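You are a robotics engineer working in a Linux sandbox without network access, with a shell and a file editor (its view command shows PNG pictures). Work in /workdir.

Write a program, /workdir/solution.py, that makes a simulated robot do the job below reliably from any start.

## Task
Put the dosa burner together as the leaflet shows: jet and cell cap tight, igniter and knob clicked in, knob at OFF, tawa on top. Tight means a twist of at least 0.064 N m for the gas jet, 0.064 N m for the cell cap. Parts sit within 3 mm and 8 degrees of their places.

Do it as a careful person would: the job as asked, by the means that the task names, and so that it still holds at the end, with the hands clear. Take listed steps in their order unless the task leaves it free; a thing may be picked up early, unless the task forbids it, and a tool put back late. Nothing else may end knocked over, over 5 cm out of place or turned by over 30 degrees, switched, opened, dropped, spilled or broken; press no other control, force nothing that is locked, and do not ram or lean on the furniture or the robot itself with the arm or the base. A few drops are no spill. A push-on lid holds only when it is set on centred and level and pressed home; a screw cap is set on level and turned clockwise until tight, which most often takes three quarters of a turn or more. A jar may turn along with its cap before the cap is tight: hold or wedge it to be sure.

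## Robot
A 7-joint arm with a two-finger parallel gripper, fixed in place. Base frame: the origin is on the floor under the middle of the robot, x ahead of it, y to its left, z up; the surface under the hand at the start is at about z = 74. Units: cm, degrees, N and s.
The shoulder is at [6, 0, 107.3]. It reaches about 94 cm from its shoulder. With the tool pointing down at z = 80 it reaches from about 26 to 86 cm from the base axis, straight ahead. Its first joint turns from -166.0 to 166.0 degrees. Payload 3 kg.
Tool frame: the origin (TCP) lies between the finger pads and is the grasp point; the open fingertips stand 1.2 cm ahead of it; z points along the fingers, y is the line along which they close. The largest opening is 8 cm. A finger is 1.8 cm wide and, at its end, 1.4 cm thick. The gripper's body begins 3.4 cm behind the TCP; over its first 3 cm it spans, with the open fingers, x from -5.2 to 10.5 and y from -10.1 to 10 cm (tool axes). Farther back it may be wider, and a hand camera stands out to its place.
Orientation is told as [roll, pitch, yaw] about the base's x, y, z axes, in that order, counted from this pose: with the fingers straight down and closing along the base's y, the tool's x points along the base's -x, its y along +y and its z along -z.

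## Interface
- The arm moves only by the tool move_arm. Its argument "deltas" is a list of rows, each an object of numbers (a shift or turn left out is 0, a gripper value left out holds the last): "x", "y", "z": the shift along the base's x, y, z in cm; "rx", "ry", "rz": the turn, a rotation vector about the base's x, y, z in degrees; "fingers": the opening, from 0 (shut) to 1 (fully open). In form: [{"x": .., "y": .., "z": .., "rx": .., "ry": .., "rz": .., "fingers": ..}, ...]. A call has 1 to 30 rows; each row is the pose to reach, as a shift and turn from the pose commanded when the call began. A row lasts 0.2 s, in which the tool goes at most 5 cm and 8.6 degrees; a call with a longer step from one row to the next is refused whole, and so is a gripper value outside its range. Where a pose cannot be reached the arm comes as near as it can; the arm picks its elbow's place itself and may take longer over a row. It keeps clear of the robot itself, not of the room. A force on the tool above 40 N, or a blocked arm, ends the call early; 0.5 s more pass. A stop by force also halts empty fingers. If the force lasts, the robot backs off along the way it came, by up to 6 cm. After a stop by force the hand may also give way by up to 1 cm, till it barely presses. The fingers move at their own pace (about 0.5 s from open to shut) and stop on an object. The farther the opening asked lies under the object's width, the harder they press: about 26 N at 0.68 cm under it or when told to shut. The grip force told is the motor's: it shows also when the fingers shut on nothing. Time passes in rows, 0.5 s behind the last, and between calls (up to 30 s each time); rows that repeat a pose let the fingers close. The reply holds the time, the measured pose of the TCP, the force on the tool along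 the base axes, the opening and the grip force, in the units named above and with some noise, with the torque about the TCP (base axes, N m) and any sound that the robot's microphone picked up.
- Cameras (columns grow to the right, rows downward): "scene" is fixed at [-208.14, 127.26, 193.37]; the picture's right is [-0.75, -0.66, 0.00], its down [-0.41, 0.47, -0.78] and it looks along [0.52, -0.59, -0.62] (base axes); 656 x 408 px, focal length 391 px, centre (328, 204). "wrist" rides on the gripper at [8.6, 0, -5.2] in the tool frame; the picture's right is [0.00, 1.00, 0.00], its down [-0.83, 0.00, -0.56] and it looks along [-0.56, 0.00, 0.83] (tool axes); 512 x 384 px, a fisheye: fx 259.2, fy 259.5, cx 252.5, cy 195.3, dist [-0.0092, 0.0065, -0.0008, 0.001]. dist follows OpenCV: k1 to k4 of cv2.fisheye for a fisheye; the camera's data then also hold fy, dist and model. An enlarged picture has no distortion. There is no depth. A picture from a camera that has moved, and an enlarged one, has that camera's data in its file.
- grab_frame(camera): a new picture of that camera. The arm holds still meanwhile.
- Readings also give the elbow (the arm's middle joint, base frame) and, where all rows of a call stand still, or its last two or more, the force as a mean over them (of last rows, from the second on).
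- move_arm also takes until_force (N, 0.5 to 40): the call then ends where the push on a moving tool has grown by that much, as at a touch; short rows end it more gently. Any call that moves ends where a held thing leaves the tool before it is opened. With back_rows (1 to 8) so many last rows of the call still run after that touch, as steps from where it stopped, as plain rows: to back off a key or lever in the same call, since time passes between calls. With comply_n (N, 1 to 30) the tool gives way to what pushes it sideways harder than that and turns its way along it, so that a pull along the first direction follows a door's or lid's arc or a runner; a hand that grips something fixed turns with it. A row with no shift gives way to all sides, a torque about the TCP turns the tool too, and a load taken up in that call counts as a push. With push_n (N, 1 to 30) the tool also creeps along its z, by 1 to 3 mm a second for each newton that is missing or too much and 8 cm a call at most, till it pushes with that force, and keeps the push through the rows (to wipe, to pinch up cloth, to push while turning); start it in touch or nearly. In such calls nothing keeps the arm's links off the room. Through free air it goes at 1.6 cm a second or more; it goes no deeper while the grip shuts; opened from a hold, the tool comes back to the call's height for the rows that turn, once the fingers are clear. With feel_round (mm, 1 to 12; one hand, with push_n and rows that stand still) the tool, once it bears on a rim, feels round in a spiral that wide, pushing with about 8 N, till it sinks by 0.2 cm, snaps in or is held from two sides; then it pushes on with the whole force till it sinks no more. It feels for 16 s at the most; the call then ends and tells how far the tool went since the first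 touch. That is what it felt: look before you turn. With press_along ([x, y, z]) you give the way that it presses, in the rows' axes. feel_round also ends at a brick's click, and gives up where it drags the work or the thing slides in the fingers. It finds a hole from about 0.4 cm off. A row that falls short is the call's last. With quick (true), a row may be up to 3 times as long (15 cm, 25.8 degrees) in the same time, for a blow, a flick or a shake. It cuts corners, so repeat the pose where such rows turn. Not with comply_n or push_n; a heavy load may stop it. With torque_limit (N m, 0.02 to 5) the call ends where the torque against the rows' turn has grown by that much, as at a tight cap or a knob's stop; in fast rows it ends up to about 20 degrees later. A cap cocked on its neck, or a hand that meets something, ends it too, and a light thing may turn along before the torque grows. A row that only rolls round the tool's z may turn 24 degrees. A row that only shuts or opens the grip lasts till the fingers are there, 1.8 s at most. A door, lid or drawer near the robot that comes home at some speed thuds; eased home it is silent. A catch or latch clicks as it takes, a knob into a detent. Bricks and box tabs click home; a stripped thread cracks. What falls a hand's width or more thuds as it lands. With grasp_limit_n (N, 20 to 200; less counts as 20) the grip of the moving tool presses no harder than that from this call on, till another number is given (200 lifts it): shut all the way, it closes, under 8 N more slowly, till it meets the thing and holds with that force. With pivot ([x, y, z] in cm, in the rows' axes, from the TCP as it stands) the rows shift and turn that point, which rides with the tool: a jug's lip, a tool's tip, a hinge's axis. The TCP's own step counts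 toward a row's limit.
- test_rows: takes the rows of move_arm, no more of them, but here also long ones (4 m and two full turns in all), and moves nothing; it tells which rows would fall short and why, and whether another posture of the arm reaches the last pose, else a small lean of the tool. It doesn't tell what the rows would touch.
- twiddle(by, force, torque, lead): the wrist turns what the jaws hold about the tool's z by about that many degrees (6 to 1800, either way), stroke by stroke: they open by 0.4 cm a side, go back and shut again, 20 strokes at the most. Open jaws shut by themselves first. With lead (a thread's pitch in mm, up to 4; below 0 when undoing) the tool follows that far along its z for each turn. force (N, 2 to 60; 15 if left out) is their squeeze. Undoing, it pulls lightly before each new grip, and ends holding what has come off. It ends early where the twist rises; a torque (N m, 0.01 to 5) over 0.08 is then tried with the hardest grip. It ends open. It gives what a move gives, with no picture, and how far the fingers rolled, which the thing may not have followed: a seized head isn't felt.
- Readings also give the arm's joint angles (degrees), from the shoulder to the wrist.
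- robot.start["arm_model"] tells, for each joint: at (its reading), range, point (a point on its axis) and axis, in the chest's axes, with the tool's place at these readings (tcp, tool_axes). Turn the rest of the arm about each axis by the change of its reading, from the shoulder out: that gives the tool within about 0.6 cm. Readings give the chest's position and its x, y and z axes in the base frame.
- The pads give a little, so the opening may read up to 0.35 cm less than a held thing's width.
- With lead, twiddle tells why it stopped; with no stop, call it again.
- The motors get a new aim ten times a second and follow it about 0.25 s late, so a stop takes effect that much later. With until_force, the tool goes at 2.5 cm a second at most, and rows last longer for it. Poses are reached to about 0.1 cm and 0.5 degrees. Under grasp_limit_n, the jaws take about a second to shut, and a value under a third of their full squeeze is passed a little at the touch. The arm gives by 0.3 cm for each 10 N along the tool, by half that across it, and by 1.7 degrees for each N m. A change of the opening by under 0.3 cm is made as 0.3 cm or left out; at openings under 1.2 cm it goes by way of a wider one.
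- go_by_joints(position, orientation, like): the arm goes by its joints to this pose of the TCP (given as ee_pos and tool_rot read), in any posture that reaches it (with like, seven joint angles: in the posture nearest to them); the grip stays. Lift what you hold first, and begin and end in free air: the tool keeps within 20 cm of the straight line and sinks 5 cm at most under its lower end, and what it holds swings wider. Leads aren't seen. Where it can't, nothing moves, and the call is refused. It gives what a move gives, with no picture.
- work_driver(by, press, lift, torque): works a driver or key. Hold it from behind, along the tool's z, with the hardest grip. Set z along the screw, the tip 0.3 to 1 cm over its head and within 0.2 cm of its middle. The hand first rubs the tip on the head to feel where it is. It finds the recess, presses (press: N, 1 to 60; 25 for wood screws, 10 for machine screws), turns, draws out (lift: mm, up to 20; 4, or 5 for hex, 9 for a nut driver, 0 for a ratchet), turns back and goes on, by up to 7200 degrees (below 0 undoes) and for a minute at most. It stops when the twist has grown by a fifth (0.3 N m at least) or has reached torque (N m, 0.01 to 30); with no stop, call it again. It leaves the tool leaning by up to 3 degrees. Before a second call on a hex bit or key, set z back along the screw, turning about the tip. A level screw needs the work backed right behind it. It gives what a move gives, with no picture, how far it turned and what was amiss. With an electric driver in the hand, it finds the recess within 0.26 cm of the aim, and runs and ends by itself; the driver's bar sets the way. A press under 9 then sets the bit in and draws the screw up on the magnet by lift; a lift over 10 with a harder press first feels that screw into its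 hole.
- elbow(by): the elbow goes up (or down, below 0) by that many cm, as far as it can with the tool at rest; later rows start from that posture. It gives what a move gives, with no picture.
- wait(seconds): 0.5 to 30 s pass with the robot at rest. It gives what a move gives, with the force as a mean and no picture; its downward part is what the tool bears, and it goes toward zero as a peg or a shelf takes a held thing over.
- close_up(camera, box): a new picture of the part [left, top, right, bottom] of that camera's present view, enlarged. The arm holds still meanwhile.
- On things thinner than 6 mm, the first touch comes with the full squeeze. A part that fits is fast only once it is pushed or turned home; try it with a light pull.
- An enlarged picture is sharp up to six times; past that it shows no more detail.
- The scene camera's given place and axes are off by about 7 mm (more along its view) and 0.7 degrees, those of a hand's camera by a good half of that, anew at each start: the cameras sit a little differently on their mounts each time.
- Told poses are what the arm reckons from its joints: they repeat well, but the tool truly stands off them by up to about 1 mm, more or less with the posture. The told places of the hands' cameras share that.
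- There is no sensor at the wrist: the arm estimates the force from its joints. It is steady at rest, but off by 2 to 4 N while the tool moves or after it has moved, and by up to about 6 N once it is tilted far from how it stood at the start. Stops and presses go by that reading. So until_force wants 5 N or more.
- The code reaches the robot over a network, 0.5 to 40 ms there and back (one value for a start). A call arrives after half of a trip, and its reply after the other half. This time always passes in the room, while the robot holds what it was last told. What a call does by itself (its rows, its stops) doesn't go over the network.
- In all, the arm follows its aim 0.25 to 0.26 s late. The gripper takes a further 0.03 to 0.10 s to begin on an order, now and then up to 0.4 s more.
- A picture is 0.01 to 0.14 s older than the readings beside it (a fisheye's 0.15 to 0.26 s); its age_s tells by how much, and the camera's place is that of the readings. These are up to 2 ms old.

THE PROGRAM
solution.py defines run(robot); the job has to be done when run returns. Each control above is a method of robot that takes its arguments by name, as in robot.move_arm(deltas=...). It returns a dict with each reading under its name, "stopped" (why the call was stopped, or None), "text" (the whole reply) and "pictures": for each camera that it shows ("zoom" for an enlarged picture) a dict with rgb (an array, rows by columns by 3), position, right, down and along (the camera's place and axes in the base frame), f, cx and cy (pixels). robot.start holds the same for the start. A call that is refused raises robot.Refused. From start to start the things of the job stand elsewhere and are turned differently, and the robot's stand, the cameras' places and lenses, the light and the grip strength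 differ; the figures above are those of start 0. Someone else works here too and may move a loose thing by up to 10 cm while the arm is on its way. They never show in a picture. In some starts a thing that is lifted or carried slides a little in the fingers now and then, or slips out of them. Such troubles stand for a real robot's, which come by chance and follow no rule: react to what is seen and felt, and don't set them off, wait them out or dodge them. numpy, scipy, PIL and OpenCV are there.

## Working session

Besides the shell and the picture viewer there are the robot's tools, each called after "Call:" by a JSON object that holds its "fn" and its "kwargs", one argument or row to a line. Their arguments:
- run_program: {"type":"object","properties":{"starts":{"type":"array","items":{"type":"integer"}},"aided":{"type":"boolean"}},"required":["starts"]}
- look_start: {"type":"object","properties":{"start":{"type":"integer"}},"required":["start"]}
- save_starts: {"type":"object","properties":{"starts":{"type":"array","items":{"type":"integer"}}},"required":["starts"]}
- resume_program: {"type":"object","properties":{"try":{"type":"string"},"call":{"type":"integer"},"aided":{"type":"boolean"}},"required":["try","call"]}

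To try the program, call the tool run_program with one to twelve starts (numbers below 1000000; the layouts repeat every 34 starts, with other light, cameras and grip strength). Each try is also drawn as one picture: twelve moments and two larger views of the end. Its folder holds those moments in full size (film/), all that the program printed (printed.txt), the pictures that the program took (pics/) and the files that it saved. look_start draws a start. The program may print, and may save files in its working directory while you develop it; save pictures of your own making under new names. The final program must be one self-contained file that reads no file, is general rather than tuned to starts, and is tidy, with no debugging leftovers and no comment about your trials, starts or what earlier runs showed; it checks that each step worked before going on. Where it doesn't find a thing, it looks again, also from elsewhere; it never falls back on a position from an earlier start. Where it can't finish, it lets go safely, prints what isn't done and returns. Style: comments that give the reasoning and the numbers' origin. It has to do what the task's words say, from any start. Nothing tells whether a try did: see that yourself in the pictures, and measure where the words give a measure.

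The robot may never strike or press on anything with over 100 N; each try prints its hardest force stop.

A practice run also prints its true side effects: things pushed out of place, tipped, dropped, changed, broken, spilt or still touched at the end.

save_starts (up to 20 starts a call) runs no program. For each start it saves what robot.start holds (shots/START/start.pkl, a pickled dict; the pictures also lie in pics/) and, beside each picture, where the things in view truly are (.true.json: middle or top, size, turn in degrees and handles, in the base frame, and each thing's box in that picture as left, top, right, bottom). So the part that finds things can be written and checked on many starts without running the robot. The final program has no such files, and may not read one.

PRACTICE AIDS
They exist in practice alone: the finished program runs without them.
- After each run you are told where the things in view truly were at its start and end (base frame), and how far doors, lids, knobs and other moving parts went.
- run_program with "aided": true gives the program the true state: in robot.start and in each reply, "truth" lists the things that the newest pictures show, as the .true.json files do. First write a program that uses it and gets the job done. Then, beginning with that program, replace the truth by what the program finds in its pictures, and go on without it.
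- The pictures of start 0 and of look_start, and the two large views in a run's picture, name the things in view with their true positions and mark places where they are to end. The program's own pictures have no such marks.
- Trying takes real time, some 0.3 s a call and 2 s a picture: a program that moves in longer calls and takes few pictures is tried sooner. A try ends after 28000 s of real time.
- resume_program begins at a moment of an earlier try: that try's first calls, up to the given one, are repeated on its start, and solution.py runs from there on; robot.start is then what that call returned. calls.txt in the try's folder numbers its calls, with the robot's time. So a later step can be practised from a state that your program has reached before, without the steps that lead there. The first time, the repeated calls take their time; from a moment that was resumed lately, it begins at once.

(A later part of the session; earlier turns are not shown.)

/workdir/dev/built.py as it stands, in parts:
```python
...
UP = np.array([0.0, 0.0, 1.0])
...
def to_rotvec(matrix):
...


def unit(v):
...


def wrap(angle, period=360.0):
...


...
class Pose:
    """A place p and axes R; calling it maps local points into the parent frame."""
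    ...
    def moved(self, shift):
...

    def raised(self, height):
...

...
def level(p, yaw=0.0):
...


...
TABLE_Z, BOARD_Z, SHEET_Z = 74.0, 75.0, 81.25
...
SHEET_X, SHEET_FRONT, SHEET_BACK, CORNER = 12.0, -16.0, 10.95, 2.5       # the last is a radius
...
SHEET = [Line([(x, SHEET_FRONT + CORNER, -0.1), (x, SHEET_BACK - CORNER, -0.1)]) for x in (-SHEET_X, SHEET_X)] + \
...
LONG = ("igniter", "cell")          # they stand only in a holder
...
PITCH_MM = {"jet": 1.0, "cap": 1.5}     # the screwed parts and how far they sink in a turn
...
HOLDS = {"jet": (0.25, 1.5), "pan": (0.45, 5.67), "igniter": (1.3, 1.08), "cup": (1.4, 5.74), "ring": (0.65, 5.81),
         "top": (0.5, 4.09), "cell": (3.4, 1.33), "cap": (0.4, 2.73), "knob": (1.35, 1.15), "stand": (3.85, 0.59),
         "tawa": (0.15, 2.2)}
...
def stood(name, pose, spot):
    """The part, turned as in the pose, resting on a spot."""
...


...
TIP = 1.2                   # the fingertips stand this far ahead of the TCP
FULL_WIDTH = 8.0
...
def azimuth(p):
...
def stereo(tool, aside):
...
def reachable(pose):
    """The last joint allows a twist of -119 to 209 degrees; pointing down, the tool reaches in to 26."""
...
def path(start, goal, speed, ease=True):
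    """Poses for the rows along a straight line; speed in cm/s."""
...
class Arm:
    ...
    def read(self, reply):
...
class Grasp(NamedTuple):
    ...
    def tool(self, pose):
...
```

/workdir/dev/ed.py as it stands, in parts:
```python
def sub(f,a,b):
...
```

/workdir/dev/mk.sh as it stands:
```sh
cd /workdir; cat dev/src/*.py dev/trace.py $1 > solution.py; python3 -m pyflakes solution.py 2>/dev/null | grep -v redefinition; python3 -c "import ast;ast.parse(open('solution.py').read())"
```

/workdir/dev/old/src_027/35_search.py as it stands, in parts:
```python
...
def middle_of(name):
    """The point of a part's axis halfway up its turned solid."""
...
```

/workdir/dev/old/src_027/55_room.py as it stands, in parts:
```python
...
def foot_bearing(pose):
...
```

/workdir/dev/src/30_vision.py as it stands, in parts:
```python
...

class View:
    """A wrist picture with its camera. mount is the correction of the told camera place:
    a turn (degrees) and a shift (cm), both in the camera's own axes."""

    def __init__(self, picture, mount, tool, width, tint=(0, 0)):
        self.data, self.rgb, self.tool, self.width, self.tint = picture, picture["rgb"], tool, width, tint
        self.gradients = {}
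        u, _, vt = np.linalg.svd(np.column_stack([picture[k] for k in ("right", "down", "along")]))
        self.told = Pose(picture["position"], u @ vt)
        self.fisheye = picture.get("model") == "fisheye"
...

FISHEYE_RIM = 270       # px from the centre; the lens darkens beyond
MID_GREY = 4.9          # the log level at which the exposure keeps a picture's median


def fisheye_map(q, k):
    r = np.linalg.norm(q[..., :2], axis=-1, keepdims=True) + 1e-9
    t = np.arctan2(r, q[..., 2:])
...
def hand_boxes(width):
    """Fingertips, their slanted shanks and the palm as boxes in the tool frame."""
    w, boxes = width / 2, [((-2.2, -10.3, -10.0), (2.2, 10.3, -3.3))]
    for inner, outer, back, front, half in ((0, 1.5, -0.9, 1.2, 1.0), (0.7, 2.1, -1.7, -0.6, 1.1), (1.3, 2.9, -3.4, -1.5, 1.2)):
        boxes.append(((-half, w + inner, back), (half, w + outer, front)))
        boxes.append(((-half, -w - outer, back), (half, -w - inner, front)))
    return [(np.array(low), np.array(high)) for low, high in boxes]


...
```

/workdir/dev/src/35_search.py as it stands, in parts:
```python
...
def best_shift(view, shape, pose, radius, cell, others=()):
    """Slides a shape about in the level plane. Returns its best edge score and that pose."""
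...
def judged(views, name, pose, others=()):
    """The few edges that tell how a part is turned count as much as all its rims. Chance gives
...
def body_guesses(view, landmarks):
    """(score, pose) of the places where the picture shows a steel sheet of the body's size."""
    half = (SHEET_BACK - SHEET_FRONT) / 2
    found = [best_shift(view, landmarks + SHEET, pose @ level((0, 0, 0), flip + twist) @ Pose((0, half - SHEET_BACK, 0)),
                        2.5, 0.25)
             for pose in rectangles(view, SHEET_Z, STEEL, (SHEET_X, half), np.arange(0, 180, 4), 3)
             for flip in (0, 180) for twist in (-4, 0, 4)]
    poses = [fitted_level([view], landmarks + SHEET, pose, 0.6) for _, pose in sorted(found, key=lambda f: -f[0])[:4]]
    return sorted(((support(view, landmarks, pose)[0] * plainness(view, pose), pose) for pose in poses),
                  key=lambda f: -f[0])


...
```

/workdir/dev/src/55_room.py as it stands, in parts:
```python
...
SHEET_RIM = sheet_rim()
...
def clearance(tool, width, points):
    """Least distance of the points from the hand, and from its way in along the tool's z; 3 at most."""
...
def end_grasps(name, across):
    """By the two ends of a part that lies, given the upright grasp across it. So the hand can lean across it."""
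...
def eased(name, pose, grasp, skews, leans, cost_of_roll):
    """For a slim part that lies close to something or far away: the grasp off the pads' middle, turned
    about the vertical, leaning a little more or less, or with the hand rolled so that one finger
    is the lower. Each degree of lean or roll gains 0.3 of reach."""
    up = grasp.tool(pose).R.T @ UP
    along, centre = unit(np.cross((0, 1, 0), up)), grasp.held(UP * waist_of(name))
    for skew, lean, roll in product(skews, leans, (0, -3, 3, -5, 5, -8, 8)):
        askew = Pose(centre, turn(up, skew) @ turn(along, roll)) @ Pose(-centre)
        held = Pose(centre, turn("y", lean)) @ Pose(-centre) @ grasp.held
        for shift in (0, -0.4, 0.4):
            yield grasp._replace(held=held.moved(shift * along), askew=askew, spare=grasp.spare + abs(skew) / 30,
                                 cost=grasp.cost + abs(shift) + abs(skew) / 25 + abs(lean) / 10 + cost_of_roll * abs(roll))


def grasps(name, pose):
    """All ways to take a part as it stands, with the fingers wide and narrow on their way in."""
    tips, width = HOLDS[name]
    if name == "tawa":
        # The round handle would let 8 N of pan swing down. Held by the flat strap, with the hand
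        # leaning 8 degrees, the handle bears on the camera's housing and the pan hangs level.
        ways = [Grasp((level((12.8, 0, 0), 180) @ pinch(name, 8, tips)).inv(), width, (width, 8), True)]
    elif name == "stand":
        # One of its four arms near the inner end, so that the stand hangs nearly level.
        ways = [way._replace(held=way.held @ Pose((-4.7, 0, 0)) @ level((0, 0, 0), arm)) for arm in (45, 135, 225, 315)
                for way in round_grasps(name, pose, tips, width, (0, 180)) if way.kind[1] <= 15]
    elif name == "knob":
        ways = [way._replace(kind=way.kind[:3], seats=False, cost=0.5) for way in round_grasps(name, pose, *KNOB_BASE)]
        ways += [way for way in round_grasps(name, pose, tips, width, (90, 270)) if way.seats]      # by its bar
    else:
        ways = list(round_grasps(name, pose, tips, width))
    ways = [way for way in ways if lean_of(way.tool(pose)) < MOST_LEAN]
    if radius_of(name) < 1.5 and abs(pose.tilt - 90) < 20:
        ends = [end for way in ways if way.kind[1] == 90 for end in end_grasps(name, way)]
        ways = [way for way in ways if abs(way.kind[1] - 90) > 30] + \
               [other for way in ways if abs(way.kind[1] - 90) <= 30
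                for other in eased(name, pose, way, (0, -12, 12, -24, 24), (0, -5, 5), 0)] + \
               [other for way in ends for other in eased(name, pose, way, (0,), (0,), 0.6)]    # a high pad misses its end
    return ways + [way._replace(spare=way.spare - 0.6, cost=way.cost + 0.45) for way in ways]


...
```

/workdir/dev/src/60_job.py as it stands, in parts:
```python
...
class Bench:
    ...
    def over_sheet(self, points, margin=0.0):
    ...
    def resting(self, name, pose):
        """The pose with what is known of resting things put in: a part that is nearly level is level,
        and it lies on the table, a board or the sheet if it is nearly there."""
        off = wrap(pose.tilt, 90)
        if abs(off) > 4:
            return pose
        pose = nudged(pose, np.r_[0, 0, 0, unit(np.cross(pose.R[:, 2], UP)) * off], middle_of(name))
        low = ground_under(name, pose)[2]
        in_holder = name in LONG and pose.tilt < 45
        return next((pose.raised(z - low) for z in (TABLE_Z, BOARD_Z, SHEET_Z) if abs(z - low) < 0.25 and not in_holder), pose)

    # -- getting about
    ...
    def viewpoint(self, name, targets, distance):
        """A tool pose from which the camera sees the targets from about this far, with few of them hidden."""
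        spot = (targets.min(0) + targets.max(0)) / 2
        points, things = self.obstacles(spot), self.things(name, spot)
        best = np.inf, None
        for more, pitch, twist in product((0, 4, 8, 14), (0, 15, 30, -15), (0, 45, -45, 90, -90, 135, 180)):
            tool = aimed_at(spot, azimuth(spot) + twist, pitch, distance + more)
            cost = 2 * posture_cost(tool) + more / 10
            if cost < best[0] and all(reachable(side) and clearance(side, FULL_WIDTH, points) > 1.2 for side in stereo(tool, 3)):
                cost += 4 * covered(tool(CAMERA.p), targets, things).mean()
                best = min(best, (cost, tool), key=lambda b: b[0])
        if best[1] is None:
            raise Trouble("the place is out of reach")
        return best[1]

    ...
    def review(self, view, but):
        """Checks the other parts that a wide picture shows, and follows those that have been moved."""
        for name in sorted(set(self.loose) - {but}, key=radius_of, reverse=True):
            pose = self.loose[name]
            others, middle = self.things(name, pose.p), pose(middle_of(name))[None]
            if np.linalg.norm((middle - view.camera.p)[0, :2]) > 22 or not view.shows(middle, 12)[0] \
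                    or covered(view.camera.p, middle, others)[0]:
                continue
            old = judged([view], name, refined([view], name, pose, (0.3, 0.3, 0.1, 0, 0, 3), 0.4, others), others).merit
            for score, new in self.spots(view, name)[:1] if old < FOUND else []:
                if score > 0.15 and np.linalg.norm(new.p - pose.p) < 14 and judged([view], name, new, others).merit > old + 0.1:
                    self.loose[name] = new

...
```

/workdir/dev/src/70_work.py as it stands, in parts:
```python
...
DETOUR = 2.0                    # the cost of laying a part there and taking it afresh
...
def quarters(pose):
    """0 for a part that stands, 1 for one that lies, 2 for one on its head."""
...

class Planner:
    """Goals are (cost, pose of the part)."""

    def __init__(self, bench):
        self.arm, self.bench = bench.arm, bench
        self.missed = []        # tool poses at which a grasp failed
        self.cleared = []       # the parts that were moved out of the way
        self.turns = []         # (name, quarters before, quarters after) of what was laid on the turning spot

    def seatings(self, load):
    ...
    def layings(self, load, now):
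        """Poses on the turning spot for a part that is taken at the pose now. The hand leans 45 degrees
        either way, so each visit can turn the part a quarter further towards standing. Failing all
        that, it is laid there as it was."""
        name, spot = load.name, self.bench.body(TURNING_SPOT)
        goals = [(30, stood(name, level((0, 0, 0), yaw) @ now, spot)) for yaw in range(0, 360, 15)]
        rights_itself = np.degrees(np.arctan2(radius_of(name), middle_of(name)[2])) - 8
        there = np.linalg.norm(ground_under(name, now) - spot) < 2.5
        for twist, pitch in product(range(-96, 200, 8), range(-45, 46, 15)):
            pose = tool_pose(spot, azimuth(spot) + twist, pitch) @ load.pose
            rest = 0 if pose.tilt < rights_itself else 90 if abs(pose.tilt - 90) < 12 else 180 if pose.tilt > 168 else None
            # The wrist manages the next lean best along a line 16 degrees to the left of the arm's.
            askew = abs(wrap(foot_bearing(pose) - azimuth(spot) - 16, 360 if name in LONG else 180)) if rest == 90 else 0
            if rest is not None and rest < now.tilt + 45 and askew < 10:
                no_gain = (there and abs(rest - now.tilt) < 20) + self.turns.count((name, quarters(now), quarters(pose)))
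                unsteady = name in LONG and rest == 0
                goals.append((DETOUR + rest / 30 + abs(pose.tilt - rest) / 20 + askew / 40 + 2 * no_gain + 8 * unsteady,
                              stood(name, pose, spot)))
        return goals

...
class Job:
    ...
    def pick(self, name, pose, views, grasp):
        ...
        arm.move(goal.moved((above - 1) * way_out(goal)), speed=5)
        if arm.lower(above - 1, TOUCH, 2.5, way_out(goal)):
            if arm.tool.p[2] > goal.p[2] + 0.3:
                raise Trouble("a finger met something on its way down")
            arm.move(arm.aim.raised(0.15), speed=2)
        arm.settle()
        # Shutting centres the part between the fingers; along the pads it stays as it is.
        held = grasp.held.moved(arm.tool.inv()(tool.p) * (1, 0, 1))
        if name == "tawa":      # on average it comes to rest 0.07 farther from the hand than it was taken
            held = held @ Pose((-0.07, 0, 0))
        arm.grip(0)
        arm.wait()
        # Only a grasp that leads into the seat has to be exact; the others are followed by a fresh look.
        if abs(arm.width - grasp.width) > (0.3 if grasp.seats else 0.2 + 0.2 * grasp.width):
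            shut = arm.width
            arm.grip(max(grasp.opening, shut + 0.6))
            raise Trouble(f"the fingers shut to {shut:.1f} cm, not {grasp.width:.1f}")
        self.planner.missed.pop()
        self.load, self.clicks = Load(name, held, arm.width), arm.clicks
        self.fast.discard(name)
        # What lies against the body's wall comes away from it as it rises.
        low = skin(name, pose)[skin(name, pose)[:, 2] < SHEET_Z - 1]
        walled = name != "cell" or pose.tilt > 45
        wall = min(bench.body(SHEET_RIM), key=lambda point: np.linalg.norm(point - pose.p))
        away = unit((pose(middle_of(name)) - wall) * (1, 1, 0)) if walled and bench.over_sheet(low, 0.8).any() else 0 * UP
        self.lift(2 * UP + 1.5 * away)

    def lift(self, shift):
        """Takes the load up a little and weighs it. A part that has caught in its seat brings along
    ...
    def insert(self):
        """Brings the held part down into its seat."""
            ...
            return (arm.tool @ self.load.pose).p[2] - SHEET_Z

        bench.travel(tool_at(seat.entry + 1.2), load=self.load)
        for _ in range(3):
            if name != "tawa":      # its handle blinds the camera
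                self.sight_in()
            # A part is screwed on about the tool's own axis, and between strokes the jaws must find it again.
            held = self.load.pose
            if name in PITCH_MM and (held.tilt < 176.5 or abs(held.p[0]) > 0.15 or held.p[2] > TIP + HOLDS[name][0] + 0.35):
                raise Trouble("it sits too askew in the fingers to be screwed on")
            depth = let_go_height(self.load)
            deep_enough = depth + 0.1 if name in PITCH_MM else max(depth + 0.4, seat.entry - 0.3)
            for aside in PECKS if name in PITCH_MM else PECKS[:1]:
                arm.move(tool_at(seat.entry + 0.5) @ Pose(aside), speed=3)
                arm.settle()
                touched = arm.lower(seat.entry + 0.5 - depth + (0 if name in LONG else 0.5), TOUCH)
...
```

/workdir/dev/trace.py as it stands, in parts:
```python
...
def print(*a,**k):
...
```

```bash
cd /workdir && cat dev/ed.py && python3 - <<'EOF'
import sys
sys.path.insert(0,'dev')
from ed import *

sub('30_vision.py', '''    for inner, outer, back, front, half in ((0, 1.5, -0.9, 1.2, 1.0), (0.7, 2.1, -1.7, -0.6, 1.1), (1.3, 2.9, -3.4, -1.5, 1.2)):
''', '''    for inner, outer, back, front, half in ((0, 1.5, -0.9, 1.2, 1.0), (0.7, 2.1, -1.7, -0.6, 1.1),
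                                            (1.3, 2.9, -3.4, -1.5, 1.2)):
''')
sub('30_vision.py', '''FISHEYE_RIM = 270       # px from the centre; the lens darkens beyond
MID_GREY = 4.9          # the log level at which the exposure keeps a picture's median


''', '')
sub('30_vision.py', '''class View:
''', '''FISHEYE_RIM = 270       # px from the centre; the lens darkens beyond
MID_GREY = 4.9          # the log level at which the exposure keeps a picture's median


class View:
''')
sub('35_search.py', '''    half = (SHEET_BACK - SHEET_FRONT) / 2
    found = [best_shift(view, landmarks + SHEET, pose @ level((0, 0, 0), flip + twist) @ Pose((0, half - SHEET_BACK, 0)),
                        2.5, 0.25)
''', '''    half = (SHEET_BACK - SHEET_FRONT) / 2
    origin = Pose((0, half - SHEET_BACK, 0))        # seen from the sheet's middle
    found = [best_shift(view, landmarks + SHEET, pose @ level((0, 0, 0), flip + twist) @ origin, 2.5, 0.25)
''')
sub('55_room.py', '''        for shift in (0, -0.4, 0.4):
            yield grasp._replace(held=held.moved(shift * along), askew=askew, spare=grasp.spare + abs(skew) / 30,
                                 cost=grasp.cost + abs(shift) + abs(skew) / 25 + abs(lean) / 10 + cost_of_roll * abs(roll))
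''', '''        for shift in (0, -0.4, 0.4):
            cost = grasp.cost + abs(shift) + abs(skew) / 25 + abs(lean) / 10 + cost_of_roll * abs(roll)
            yield grasp._replace(held=held.moved(shift * along), askew=askew, spare=grasp.spare + abs(skew) / 30,
                                 cost=cost)
''')
sub('55_room.py', '''        ends = [end for way in ways if way.kind[1] == 90 for end in end_grasps(name, way)]
''', '''        ends = [end for way in ways if way.kind[1] == 90 for end in end_grasps(name, way)]
        # Rolling the hand costs only with the end grasps, where the higher pad may miss its end.
''')
sub('55_room.py', '''(0,), (0,), 0.6)]    # a high pad misses its end
''', '''(0,), (0,), 0.6)]
''')
sub('60_job.py', '''        in_holder = name in LONG and pose.tilt < 45
        return next((pose.raised(z - low) for z in (TABLE_Z, BOARD_Z, SHEET_Z) if abs(z - low) < 0.25 and not in_holder), pose)
''', '''        floors = () if name in LONG and pose.tilt < 45 else (TABLE_Z, BOARD_Z, SHEET_Z)     # not in a holder
        return next((pose.raised(z - low) for z in floors if abs(z - low) < 0.25), pose)
''')
sub('60_job.py', '''            if cost < best[0] and all(reachable(side) and clearance(side, FULL_WIDTH, points) > 1.2 for side in stereo(tool, 3)):
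''', '''            if cost < best[0] and all(reachable(side) and clearance(side, FULL_WIDTH, points) > 1.2
                                      for side in stereo(tool, 3)):
''')
sub('60_job.py', '''                if score > 0.15 and np.linalg.norm(new.p - pose.p) < 14 and judged([view], name, new, others).merit > old + 0.1:
''', '''                if score > 0.15 and np.linalg.norm(new.p - pose.p) < 14 \\
                        and judged([view], name, new, others).merit > old + 0.1:
''')
sub('70_work.py', '''            rest = 0 if pose.tilt < rights_itself else 90 if abs(pose.tilt - 90) < 12 else 180 if pose.tilt > 168 else None
            # The wrist manages the next lean best along a line 16 degrees to the left of the arm's.
            askew = abs(wrap(foot_bearing(pose) - azimuth(spot) - 16, 360 if name in LONG else 180)) if rest == 90 else 0
            if rest is not None and rest < now.tilt + 45 and askew < 10:
                no_gain = (there and abs(rest - now.tilt) < 20) + self.turns.count((name, quarters(now), quarters(pose)))
                unsteady = name in LONG and rest == 0
                goals.append((DETOUR + rest / 30 + abs(pose.tilt - rest) / 20 + askew / 40 + 2 * no_gain + 8 * unsteady,
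                              stood(name, pose, spot)))
''', '''            tilt = pose.tilt
            rest = 0 if tilt < rights_itself else 90 if abs(tilt - 90) < 12 else 180 if tilt > 168 else None
            # The wrist manages the next lean best along a line 16 degrees to the left of the arm's.
            askew = (rest == 90) * abs(wrap(foot_bearing(pose) - azimuth(spot) - 16, 360 if name in LONG else 180))
            if rest is not None and rest < now.tilt + 45 and askew < 10:
                repeats = self.turns.count((name, quarters(now), quarters(pose)))
                no_gain = (there and abs(rest - now.tilt) < 20) + repeats
                unsteady = name in LONG and rest == 0
                goals.append((DETOUR + rest / 30 + abs(tilt - rest) / 20 + askew / 40 + 2 * no_gain + 8 * unsteady,
                              stood(name, pose, spot)))
''')
sub('70_work.py', '''        walled = name != "cell" or pose.tilt > 45
        wall = min(bench.body(SHEET_RIM), key=lambda point: np.linalg.norm(point - pose.p))
        away = unit((pose(middle_of(name)) - wall) * (1, 1, 0)) if walled and bench.over_sheet(low, 0.8).any() else 0 * UP
        self.lift(2 * UP + 1.5 * away)
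''', '''        walled = (name != "cell" or pose.tilt > 45) and bench.over_sheet(low, 0.8).any()
        wall = min(bench.body(SHEET_RIM), key=lambda point: np.linalg.norm(point - pose.p))
        away = unit((pose(middle_of(name)) - wall) * (1, 1, 0)) if walled else 0 * UP
        self.lift(2 * UP + 1.5 * away)
''')
sub('70_work.py', '''            if name in PITCH_MM and (held.tilt < 176.5 or abs(held.p[0]) > 0.15 or held.p[2] > TIP + HOLDS[name][0] + 0.35):
''', '''            askew = held.tilt < 176.5 or abs(held.p[0]) > 0.15 or held.p[2] > TIP + HOLDS[name][0] + 0.35
            if name in PITCH_MM and askew:
''')
import glob,re
for f in sorted(glob.glob('dev/src/*.py')):
    s=open(f).read().strip('\n')+'\n'
    if '25_parts' in f and not s.startswith('# ---'):
        s='# ---------------------------------------------------------------- the burner and its parts\n\n'+s
    if '10_head' not in f: s='\n\n'+s
    open(f,'w').write(s)
EOF
awk 'length>120{print FILENAME":"FNR": "$0}' dev/src/*.py; cat dev/src/*.py > /tmp/all.py; python3 -m pyflakes /tmp/all.py 2>&1 | head; python3 -m pycodestyle --max-line-length=120 /tmp/all.py 2>&1 | head; python3 -c "
import re
s=open('/tmp/all.py').read()
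print(len(re.findall(r'\n\n\n\n',s)), len(s.splitlines()))
compile(s,'x','exec')"; grep -n -i -E "start[s]? [0-9]|trial|tries|earlier run|practice|debug" /tmp/all.py; cat dev/mk.sh; cat dev/x_drop.py
```

```text
def sub(f,a,b):
    f=f if '/' in f else 'dev/src/'+f
    s=open(f).read(); assert s.count(a)==1,(f,a,s.count(a)); open(f,'w').write(s.replace(a,b))
def between(f,a,b,new):
    f=f if '/' in f else 'dev/src/'+f
    s=open(f).read(); i=s.index(a); j=s.index(b,i) if b else len(s); open(f,'w').write(s[:i]+new+s[j:])
dev/src/70_work.py:122:             cost += 1.5 * sum(np.linalg.norm(tool.p - other.p) < 1 and np.linalg.norm(to_rotvec(tool.R @ other.R.T)) < 20
python3.13: No module named pyflakes
python3.13: No module named pycodestyle
0 2215
cd /workdir; cat dev/src/*.py dev/trace.py $1 > solution.py; python3 -m pyflakes solution.py 2>/dev/null | grep -v redefinition; python3 -c "import ast;ast.parse(open('solution.py').read())"
DROP=['jet','igniter','top','cell','cap','knob']
_travel=Bench.travel; _todo=set(DROP); _rng=[None]
def _tr(s,goal,width=None,load=None):
    arm=s.arm
    if _rng[0] is None: _rng[0]=np.random.default_rng(int(abs(s.body.p[0]*1e5)))
    if not(load and load.name in _todo and np.linalg.norm(goal.p-arm.aim.p)>8): return _travel(s,goal,width,load)
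    _todo.discard(load.name)
    f=arm.follow
    def g(poses,width=None,**o):
        del arm.follow
        k=max(1,int(_rng[0].uniform(0.1,0.7)*len(poses)))
        why=f(poses[:k]); log(N(),'DROP',load.name,k,len(poses),rel(arm.aim@load.pose))
        if why: return why
        f(poses[k:k+3],min(8,load.width+2.5)); arm.grip(0)
        return 'the held thing left the tool (injected)'
    arm.follow=g
    return _travel(s,goal,width,load)
Bench.travel=_tr
def _run(robot):
    global print
    job=Job(robot); b=job.bench; b.find_body(); b.survey()
    p=print; print=lambda *a,**k: _print(*a,**k) if 'file' in k else log(N(),'!!!!',*a)
    for n in list(SEATS)[:9]:
        while job.goes[n]<10 and n not in b.fitted: job.attempt(n,job.advance)
    job.leave(); p('open',job.open_steps()[:-2])
```

```bash
cd /workdir && python3 - <<'EOF'
import sys
sys.path.insert(0,'dev')
from ed import *
sub('70_work.py','''            cost += 1.5 * sum(np.linalg.norm(tool.p - other.p) < 1 and np.linalg.norm(to_rotvec(tool.R @ other.R.T)) < 20
                              for other in self.missed if not without)
''','''            cost += 1.5 * sum(much_alike(tool, other) for other in self.missed if not without)
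''')
sub('70_work.py','''class Planner:
''','''def much_alike(a, b):
    """Whether two poses are within 1 cm and 20 degrees of each other."""
    return np.linalg.norm(a.p - b.p) < 1 and np.linalg.norm(to_rotvec(a.R @ b.R.T)) < 20


class Planner:
''')
EOF
awk 'length>120{print FILENAME":"FNR": "$0}' dev/src/*.py; cat dev/trace.py; cat dev/summ.py; mkdir -p dev/old/src_053 && cp dev/src/*.py dev/old/src_053/
```

```text
# ---- DEV ONLY
import pickle, os, time, traceback
np.set_printoptions(suppress=True,precision=2,linewidth=220)
_F=open('trace.txt','w'); _N=[0]; _T={}; _J=[None]
def log(*a): print(*a,file=_F,flush=True)
def brief(r): return ' | '.join(l for l in r['text'].split('\n') if not l.startswith(('chest','elbow','joints allow','joint angles','finger_force','moment')))
class Logged:
    def __init__(s,r): s.r=r; s.start=r.start; s.Refused=r.Refused; s.f=open('log.txt','w'); s.n=0; s.t=0
    def __getattr__(s,name):
        def f(**k):
            r=getattr(s.r,name)(**k); s.n+=1; s.t=r.get('time',s.t)
            for t in r.get('truth',[]) if name in('grab_frame','close_up') else []: _T[t['name'].split()[-1]]=(s.n,t)
            d=k.get('deltas'); a={a:b for a,b in k.items() if a!='deltas'}
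            last=d and {a:round(b,2) for a,b in d[-1].items() if abs(b)>.004 or a=='fingers'}
            line=(s.n,name,len(d) if d else '',last or '',a or '','=>',brief(r)[:600] if name not in('grab_frame','close_up') else '',r.get('joint angles',''))
            print(*line,file=s.f,flush=True)
            if name=='twiddle': log('     ',s.n,'twiddle',r.get('fingers rolled'),r['ee_pos'][2],r['stopped'],r.get('heard',''))
            elif name=='go_by_joints': log('     ',s.n,name,_J[0].arm.joints,'->',r['joint angles'])
            elif name=='test_rows':
                if 'every row' not in r['text']: log('     ',s.n,name,last,r['text'][:110].replace('\n',' '))
            elif 'push_n' in k or r.get('heard') or (r.get('stopped') and 'until_force' not in k): log('     ',s.n,name,a,r.get('ee_pos'),r.get('contact_force'),r.get('heard',''),(r.get('stopped') or '')[:90])
            return r
        return f
def rel(pose):
    q=_J[0].bench.body.inv()@pose; return f'{q.p} tilt {q.tilt:.1f} yaw {q.yaw if not 45<q.tilt<135 else foot_bearing(q):.1f}'
def tru(name):
    n,t=_T.get(name,(0,None))
    if not t or n<_J[0].arm.robot.n-1: return ''
    B=_J[0].bench.body; c=np.array(t['centre'],float)
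    if name=='tawa': c=c-turn('z',t['yaw'])@(6.6,0,0)
    return f"T {B.inv()(np.r_[c[:2],t['foot_top_z'][0]]).round(1)} {t['tilt']} {wrap(t['yaw']-B.yaw):.0f}"
def keep(views,tag,name,pose,others=(),extra=()):
    n=_J[0].arm.robot.n; view=views[0]; sc=(420 if not view.fisheye else 512)/view.rgb.shape[1]
    im=cv2.resize(view.rgb[...,::-1],None,fx=sc,fy=sc,interpolation=cv2.INTER_AREA); im=(255*(im/255.)**.8).astype(np.uint8)
    for shape,P,o,c in ([(SHAPES[name],pose,others,(0,255,0))] if pose else [])+list(extra):
        for u,v in (view.project(P(seen_edges(view,shape,P,o)[0]))+.5)*sc-.5: cv2.circle(im,(int(round(u)),int(round(v))),1,c,-1)
    cv2.imwrite(f'd{n:03d}_{tag}_{name}.jpg',im)
    J=_J[0]; b=J.bench; pk=lambda P:(P.p,P.R)
    vs=[dict(pic=dict(v.data,rgb=cv2.imencode('.jpg',v.rgb,[1,95])[1]),tool=pk(v.tool),width=v.width) for v in views]
    pickle.dump(dict(views=vs,mount=J.arm.mount,tint=J.arm.tint,pose=pose and pk(pose),body=pk(b.body),truth={k:t for k,(m,t) in _T.items()},boards=[(pk(p),h) for p,h in b.boards],name=name,
        loose={k:pk(v) for k,v in b.loose.items()},fitted={k:pk(v) for k,v in b.fitted.items()},holders={k:pk(v) for k,v in b.holders.items()},held=J.load and pk(J.load.pose)),open(f'd{n:03d}_{tag}_{name}.pkl','wb'))
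def after(owner,fname):
    def deco(g):
        f=getattr(owner,fname) if owner else globals()[fname]
        def w(*a,**k):
            t=time.process_time(); r=f(*a,**k); _C[0]=time.process_time()-t; g(r,*a,**k); return r
        setattr(owner,fname,w) if owner else globals().__setitem__(fname,w)
        return g
    return deco
def N(): return _J[0].arm.robot.n
_V=[]; _C=[0]
@after(Arm,'close_up')
def _(r,*a,**k): _V[:]=_V[-2:]+[r]
@after(Bench,'calibrate')
@after(Bench,'confirm_body')
def _(r,s,b): log(N(),'body',r,s.body and (s.body.p,round(s.body.yaw,1)),s.arm.mount,s.arm.tint)
@after(Bench,'survey')
def _(r,s): log(N(),'survey',*[f'{k}{s.body.inv()(v.p).round(0)[:2]}' for k,v in s.loose.items()],'MISSING',set(SEATS)-set(s.loose)-set(s.fitted),'boards',*[f'{s.body.inv()(p.p)[:2]} {wrap(p.yaw-s.body.yaw):.1f}' for p,h in s.boards],f'cpu {_C[0]:.0f}')
@after(Bench,'fit_near')
def _(fit,s,name,views,guess,seated):
    P=fit.pose; log(N(),'exam',name,rel(P),f'm {fit.merit:.2f} w {fit.weight:.1f}',tru(name),f'twist {twist_of(views[0].tool):.0f}',f'cpu {_C[0]:.0f}','SEATED' if seated else '')
    keep(views,'exam',name,P,s.things(name,P.p),[(HOLDERS[k],h,(),(0,255,255)) for k,h in s.holders.items()])
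@after(Bench,'lose')
def _(r,s,name,spot): log(N(),'LOST',name,s.body.inv()(spot))
_review=Bench.review
def _rv(s,view,but):
    old=dict(s.loose); _review(s,view,but)
    m=support(view,s.landmarks()+SHEET,s.body,s.neighbours())
    if m[1]>60 and m[0]<.25: log(f'      widebody {m[0]:.2f} n {m[1]}')
    for k,v in s.loose.items():
        if v is not old[k]: log(N(),'  MOVED',k,rel(old[k]),'->',rel(v),tru(k)); keep([view],'moved',k,v)
Bench.review=_rv
_nh=Bench.note_holder
def _n(s,name,view):
    had=name in s.holders; _nh(s,name,view)
    if name in s.holders and not had: log('      holder',name,s.body.inv()(s.holders[name].p))
Bench.note_holder=_n
_refit=Bench.follow_body
def _rf(s,views,others):
    B=s.body; _refit(s,views,others); m=support(views[0],s.landmarks(),s.body,others)
    if s.doubtful or m[0]<.4 or np.linalg.norm(B.p-s.body.p)>.12: log('      body','DOUBT' if s.doubtful else '',B.inv()(s.body.p)[:2],f'{m[0]:.2f} n {m[1]}')
Bench.follow_body=_rf
@after(Job,'clear_away')
def _(r,s,name,bl): log(N(),'CLEARED',name,rel(s.bench.loose[name]))
@after(Planner,'plan')
def _(r,s,name,pose,due):
    if r[2]: return log('      blocker',r[2],f'cpu {_C[0]:.0f}')
    g=r[0]; t=g.tool(pose); log(f'      grasp {g.width:.1f} {g.kind[1:3] or "ROUGH"} askew {to_rotvec(g.askew.R).round(0)} twist {twist_of(t):.0f} lean {lean_of(t):.0f} open {g.opening:.1f} cost {g.cost:.1f} room {room_for(t,g.opening,s.bench.obstacles(pose.p,name)):.2f} sunk {s.bench.sunk(t,g.opening):.2f}','seat' if r[1] else 'SPOT',f'cpu {_C[0]:.0f}')
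@after(None,'refined')
def _(pose,views,name,p0,spread,reach,o=()):
    if len(views)==3: log(N(),'look2',name,p0.inv()(pose.p),f'm {judged(views[2:],name,pose,o).merit:.2f}'); keep(views[2:],'look2',name,pose,o)
@after(Bench,'overview')
def _(v,s,*a): keep([v],'over','all',None)
@after(Bench,'spots')
def _(r,s,view,name,fallen=False):
    if fallen: log(N(),'spots',name,*[f'{m:.2f}{s.body.inv()(p.p).round(1)}{p.tilt:.0f}' for m,p in r[:4]],tru(name),f'cpu {_C[0]:.0f}')
@after(None,'in_hand')
def _(r,view,name,held):
    P=r or held; log(N(),'inhand',name,'' if r else 'NO',P(held.inv().p),to_rotvec(P.R@held.R.T),f'm {judged([view],name,view.tool@P).merit:.2f} w {view.width}')
    b=_J[0].bench; keep([view],'in',name,view.tool@P,(),[(b.landmarks(),b.body,[(SHAPES[name],view.tool@P)],(255,255,0))])
_lower=Arm.lower
def _lo(s,*a):
    r=_lower(s,*a); L=_J[0].load
    if L or r: log(N(),'  lower',r,rel(s.tool@L.pose) if L else f'tips {s.tool((0,0,TIP))[2]-SHEET_Z:.2f}',f'twist {twist_of(s.tool):.0f} lean {lean_of(s.tool):.0f}')
    return r
Arm.lower=_lo
@after(Job,'advance')
def _(r,s,name):
    if r: log(N(),'=====',name,r,f't={s.arm.robot.t:.0f}')
@after(Job,'reopen')
def _(r,s): log(N(),'REOPEN',s.open_steps())
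_print=print
def print(*a,**k):
    _print(*a,**k)
    if 'file' not in k: log(N(),'!!!!',*a)
_init=Job.__init__
def _in(s,r): _J[0]=s; _init(s,r)
Job.__init__=_in
_run=run
def run(robot):
    t=time.time()
    try: _run(Logged(robot))
    except Exception: log(traceback.format_exc()); raise
    log('real',time.time()-t,'cpu',time.process_time())
import sys,re,glob
for d in sys.argv[1:]:
    T=open(d+'/trace.txt').read().split('\n'); out=[]; cur=[]
    for l in T:
        if 'grasp ' in l: cur.append('S' if 'SPOT' in l else 'g')
        elif 'CLEARED' in l: cur.append('['+l.split()[2]+']')
        elif '!!!!' in l: cur.append('!')
        elif 'MOVED' in l: cur.append('m')
        elif 'LOST' in l: cur.append('L')
        elif 'feel_round' in l: cur.append('f')
        elif 'DOUBT' in l: cur.append('D')
        elif re.match(r'\d+ body',l): cur.append('B')
        elif '=====' in l:
            w=l.split(); c=''.join(cur); cur=[]
            if c!='g' or w[3]!='True': out.append(f"{w[2]}:{c[:24]}{'' if w[3]=='True' else ' FAIL'}")
    print(d.split('/')[-1],*out,re.findall(r't=\d+','\n'.join(T))[-1:])
```

```bash
cd /workdir && python3 - <<'EOF'
import sys
sys.path.insert(0,'dev')
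from ed import *
sub('70_work.py','''# on average it comes to rest 0.07 farther from the hand than it was taken''','''# it swings 0.07 away from the hand before its handle bears''')
EOF
bash dev/mk.sh; wc -l solution.py
```

```text
2345 solution.py
```

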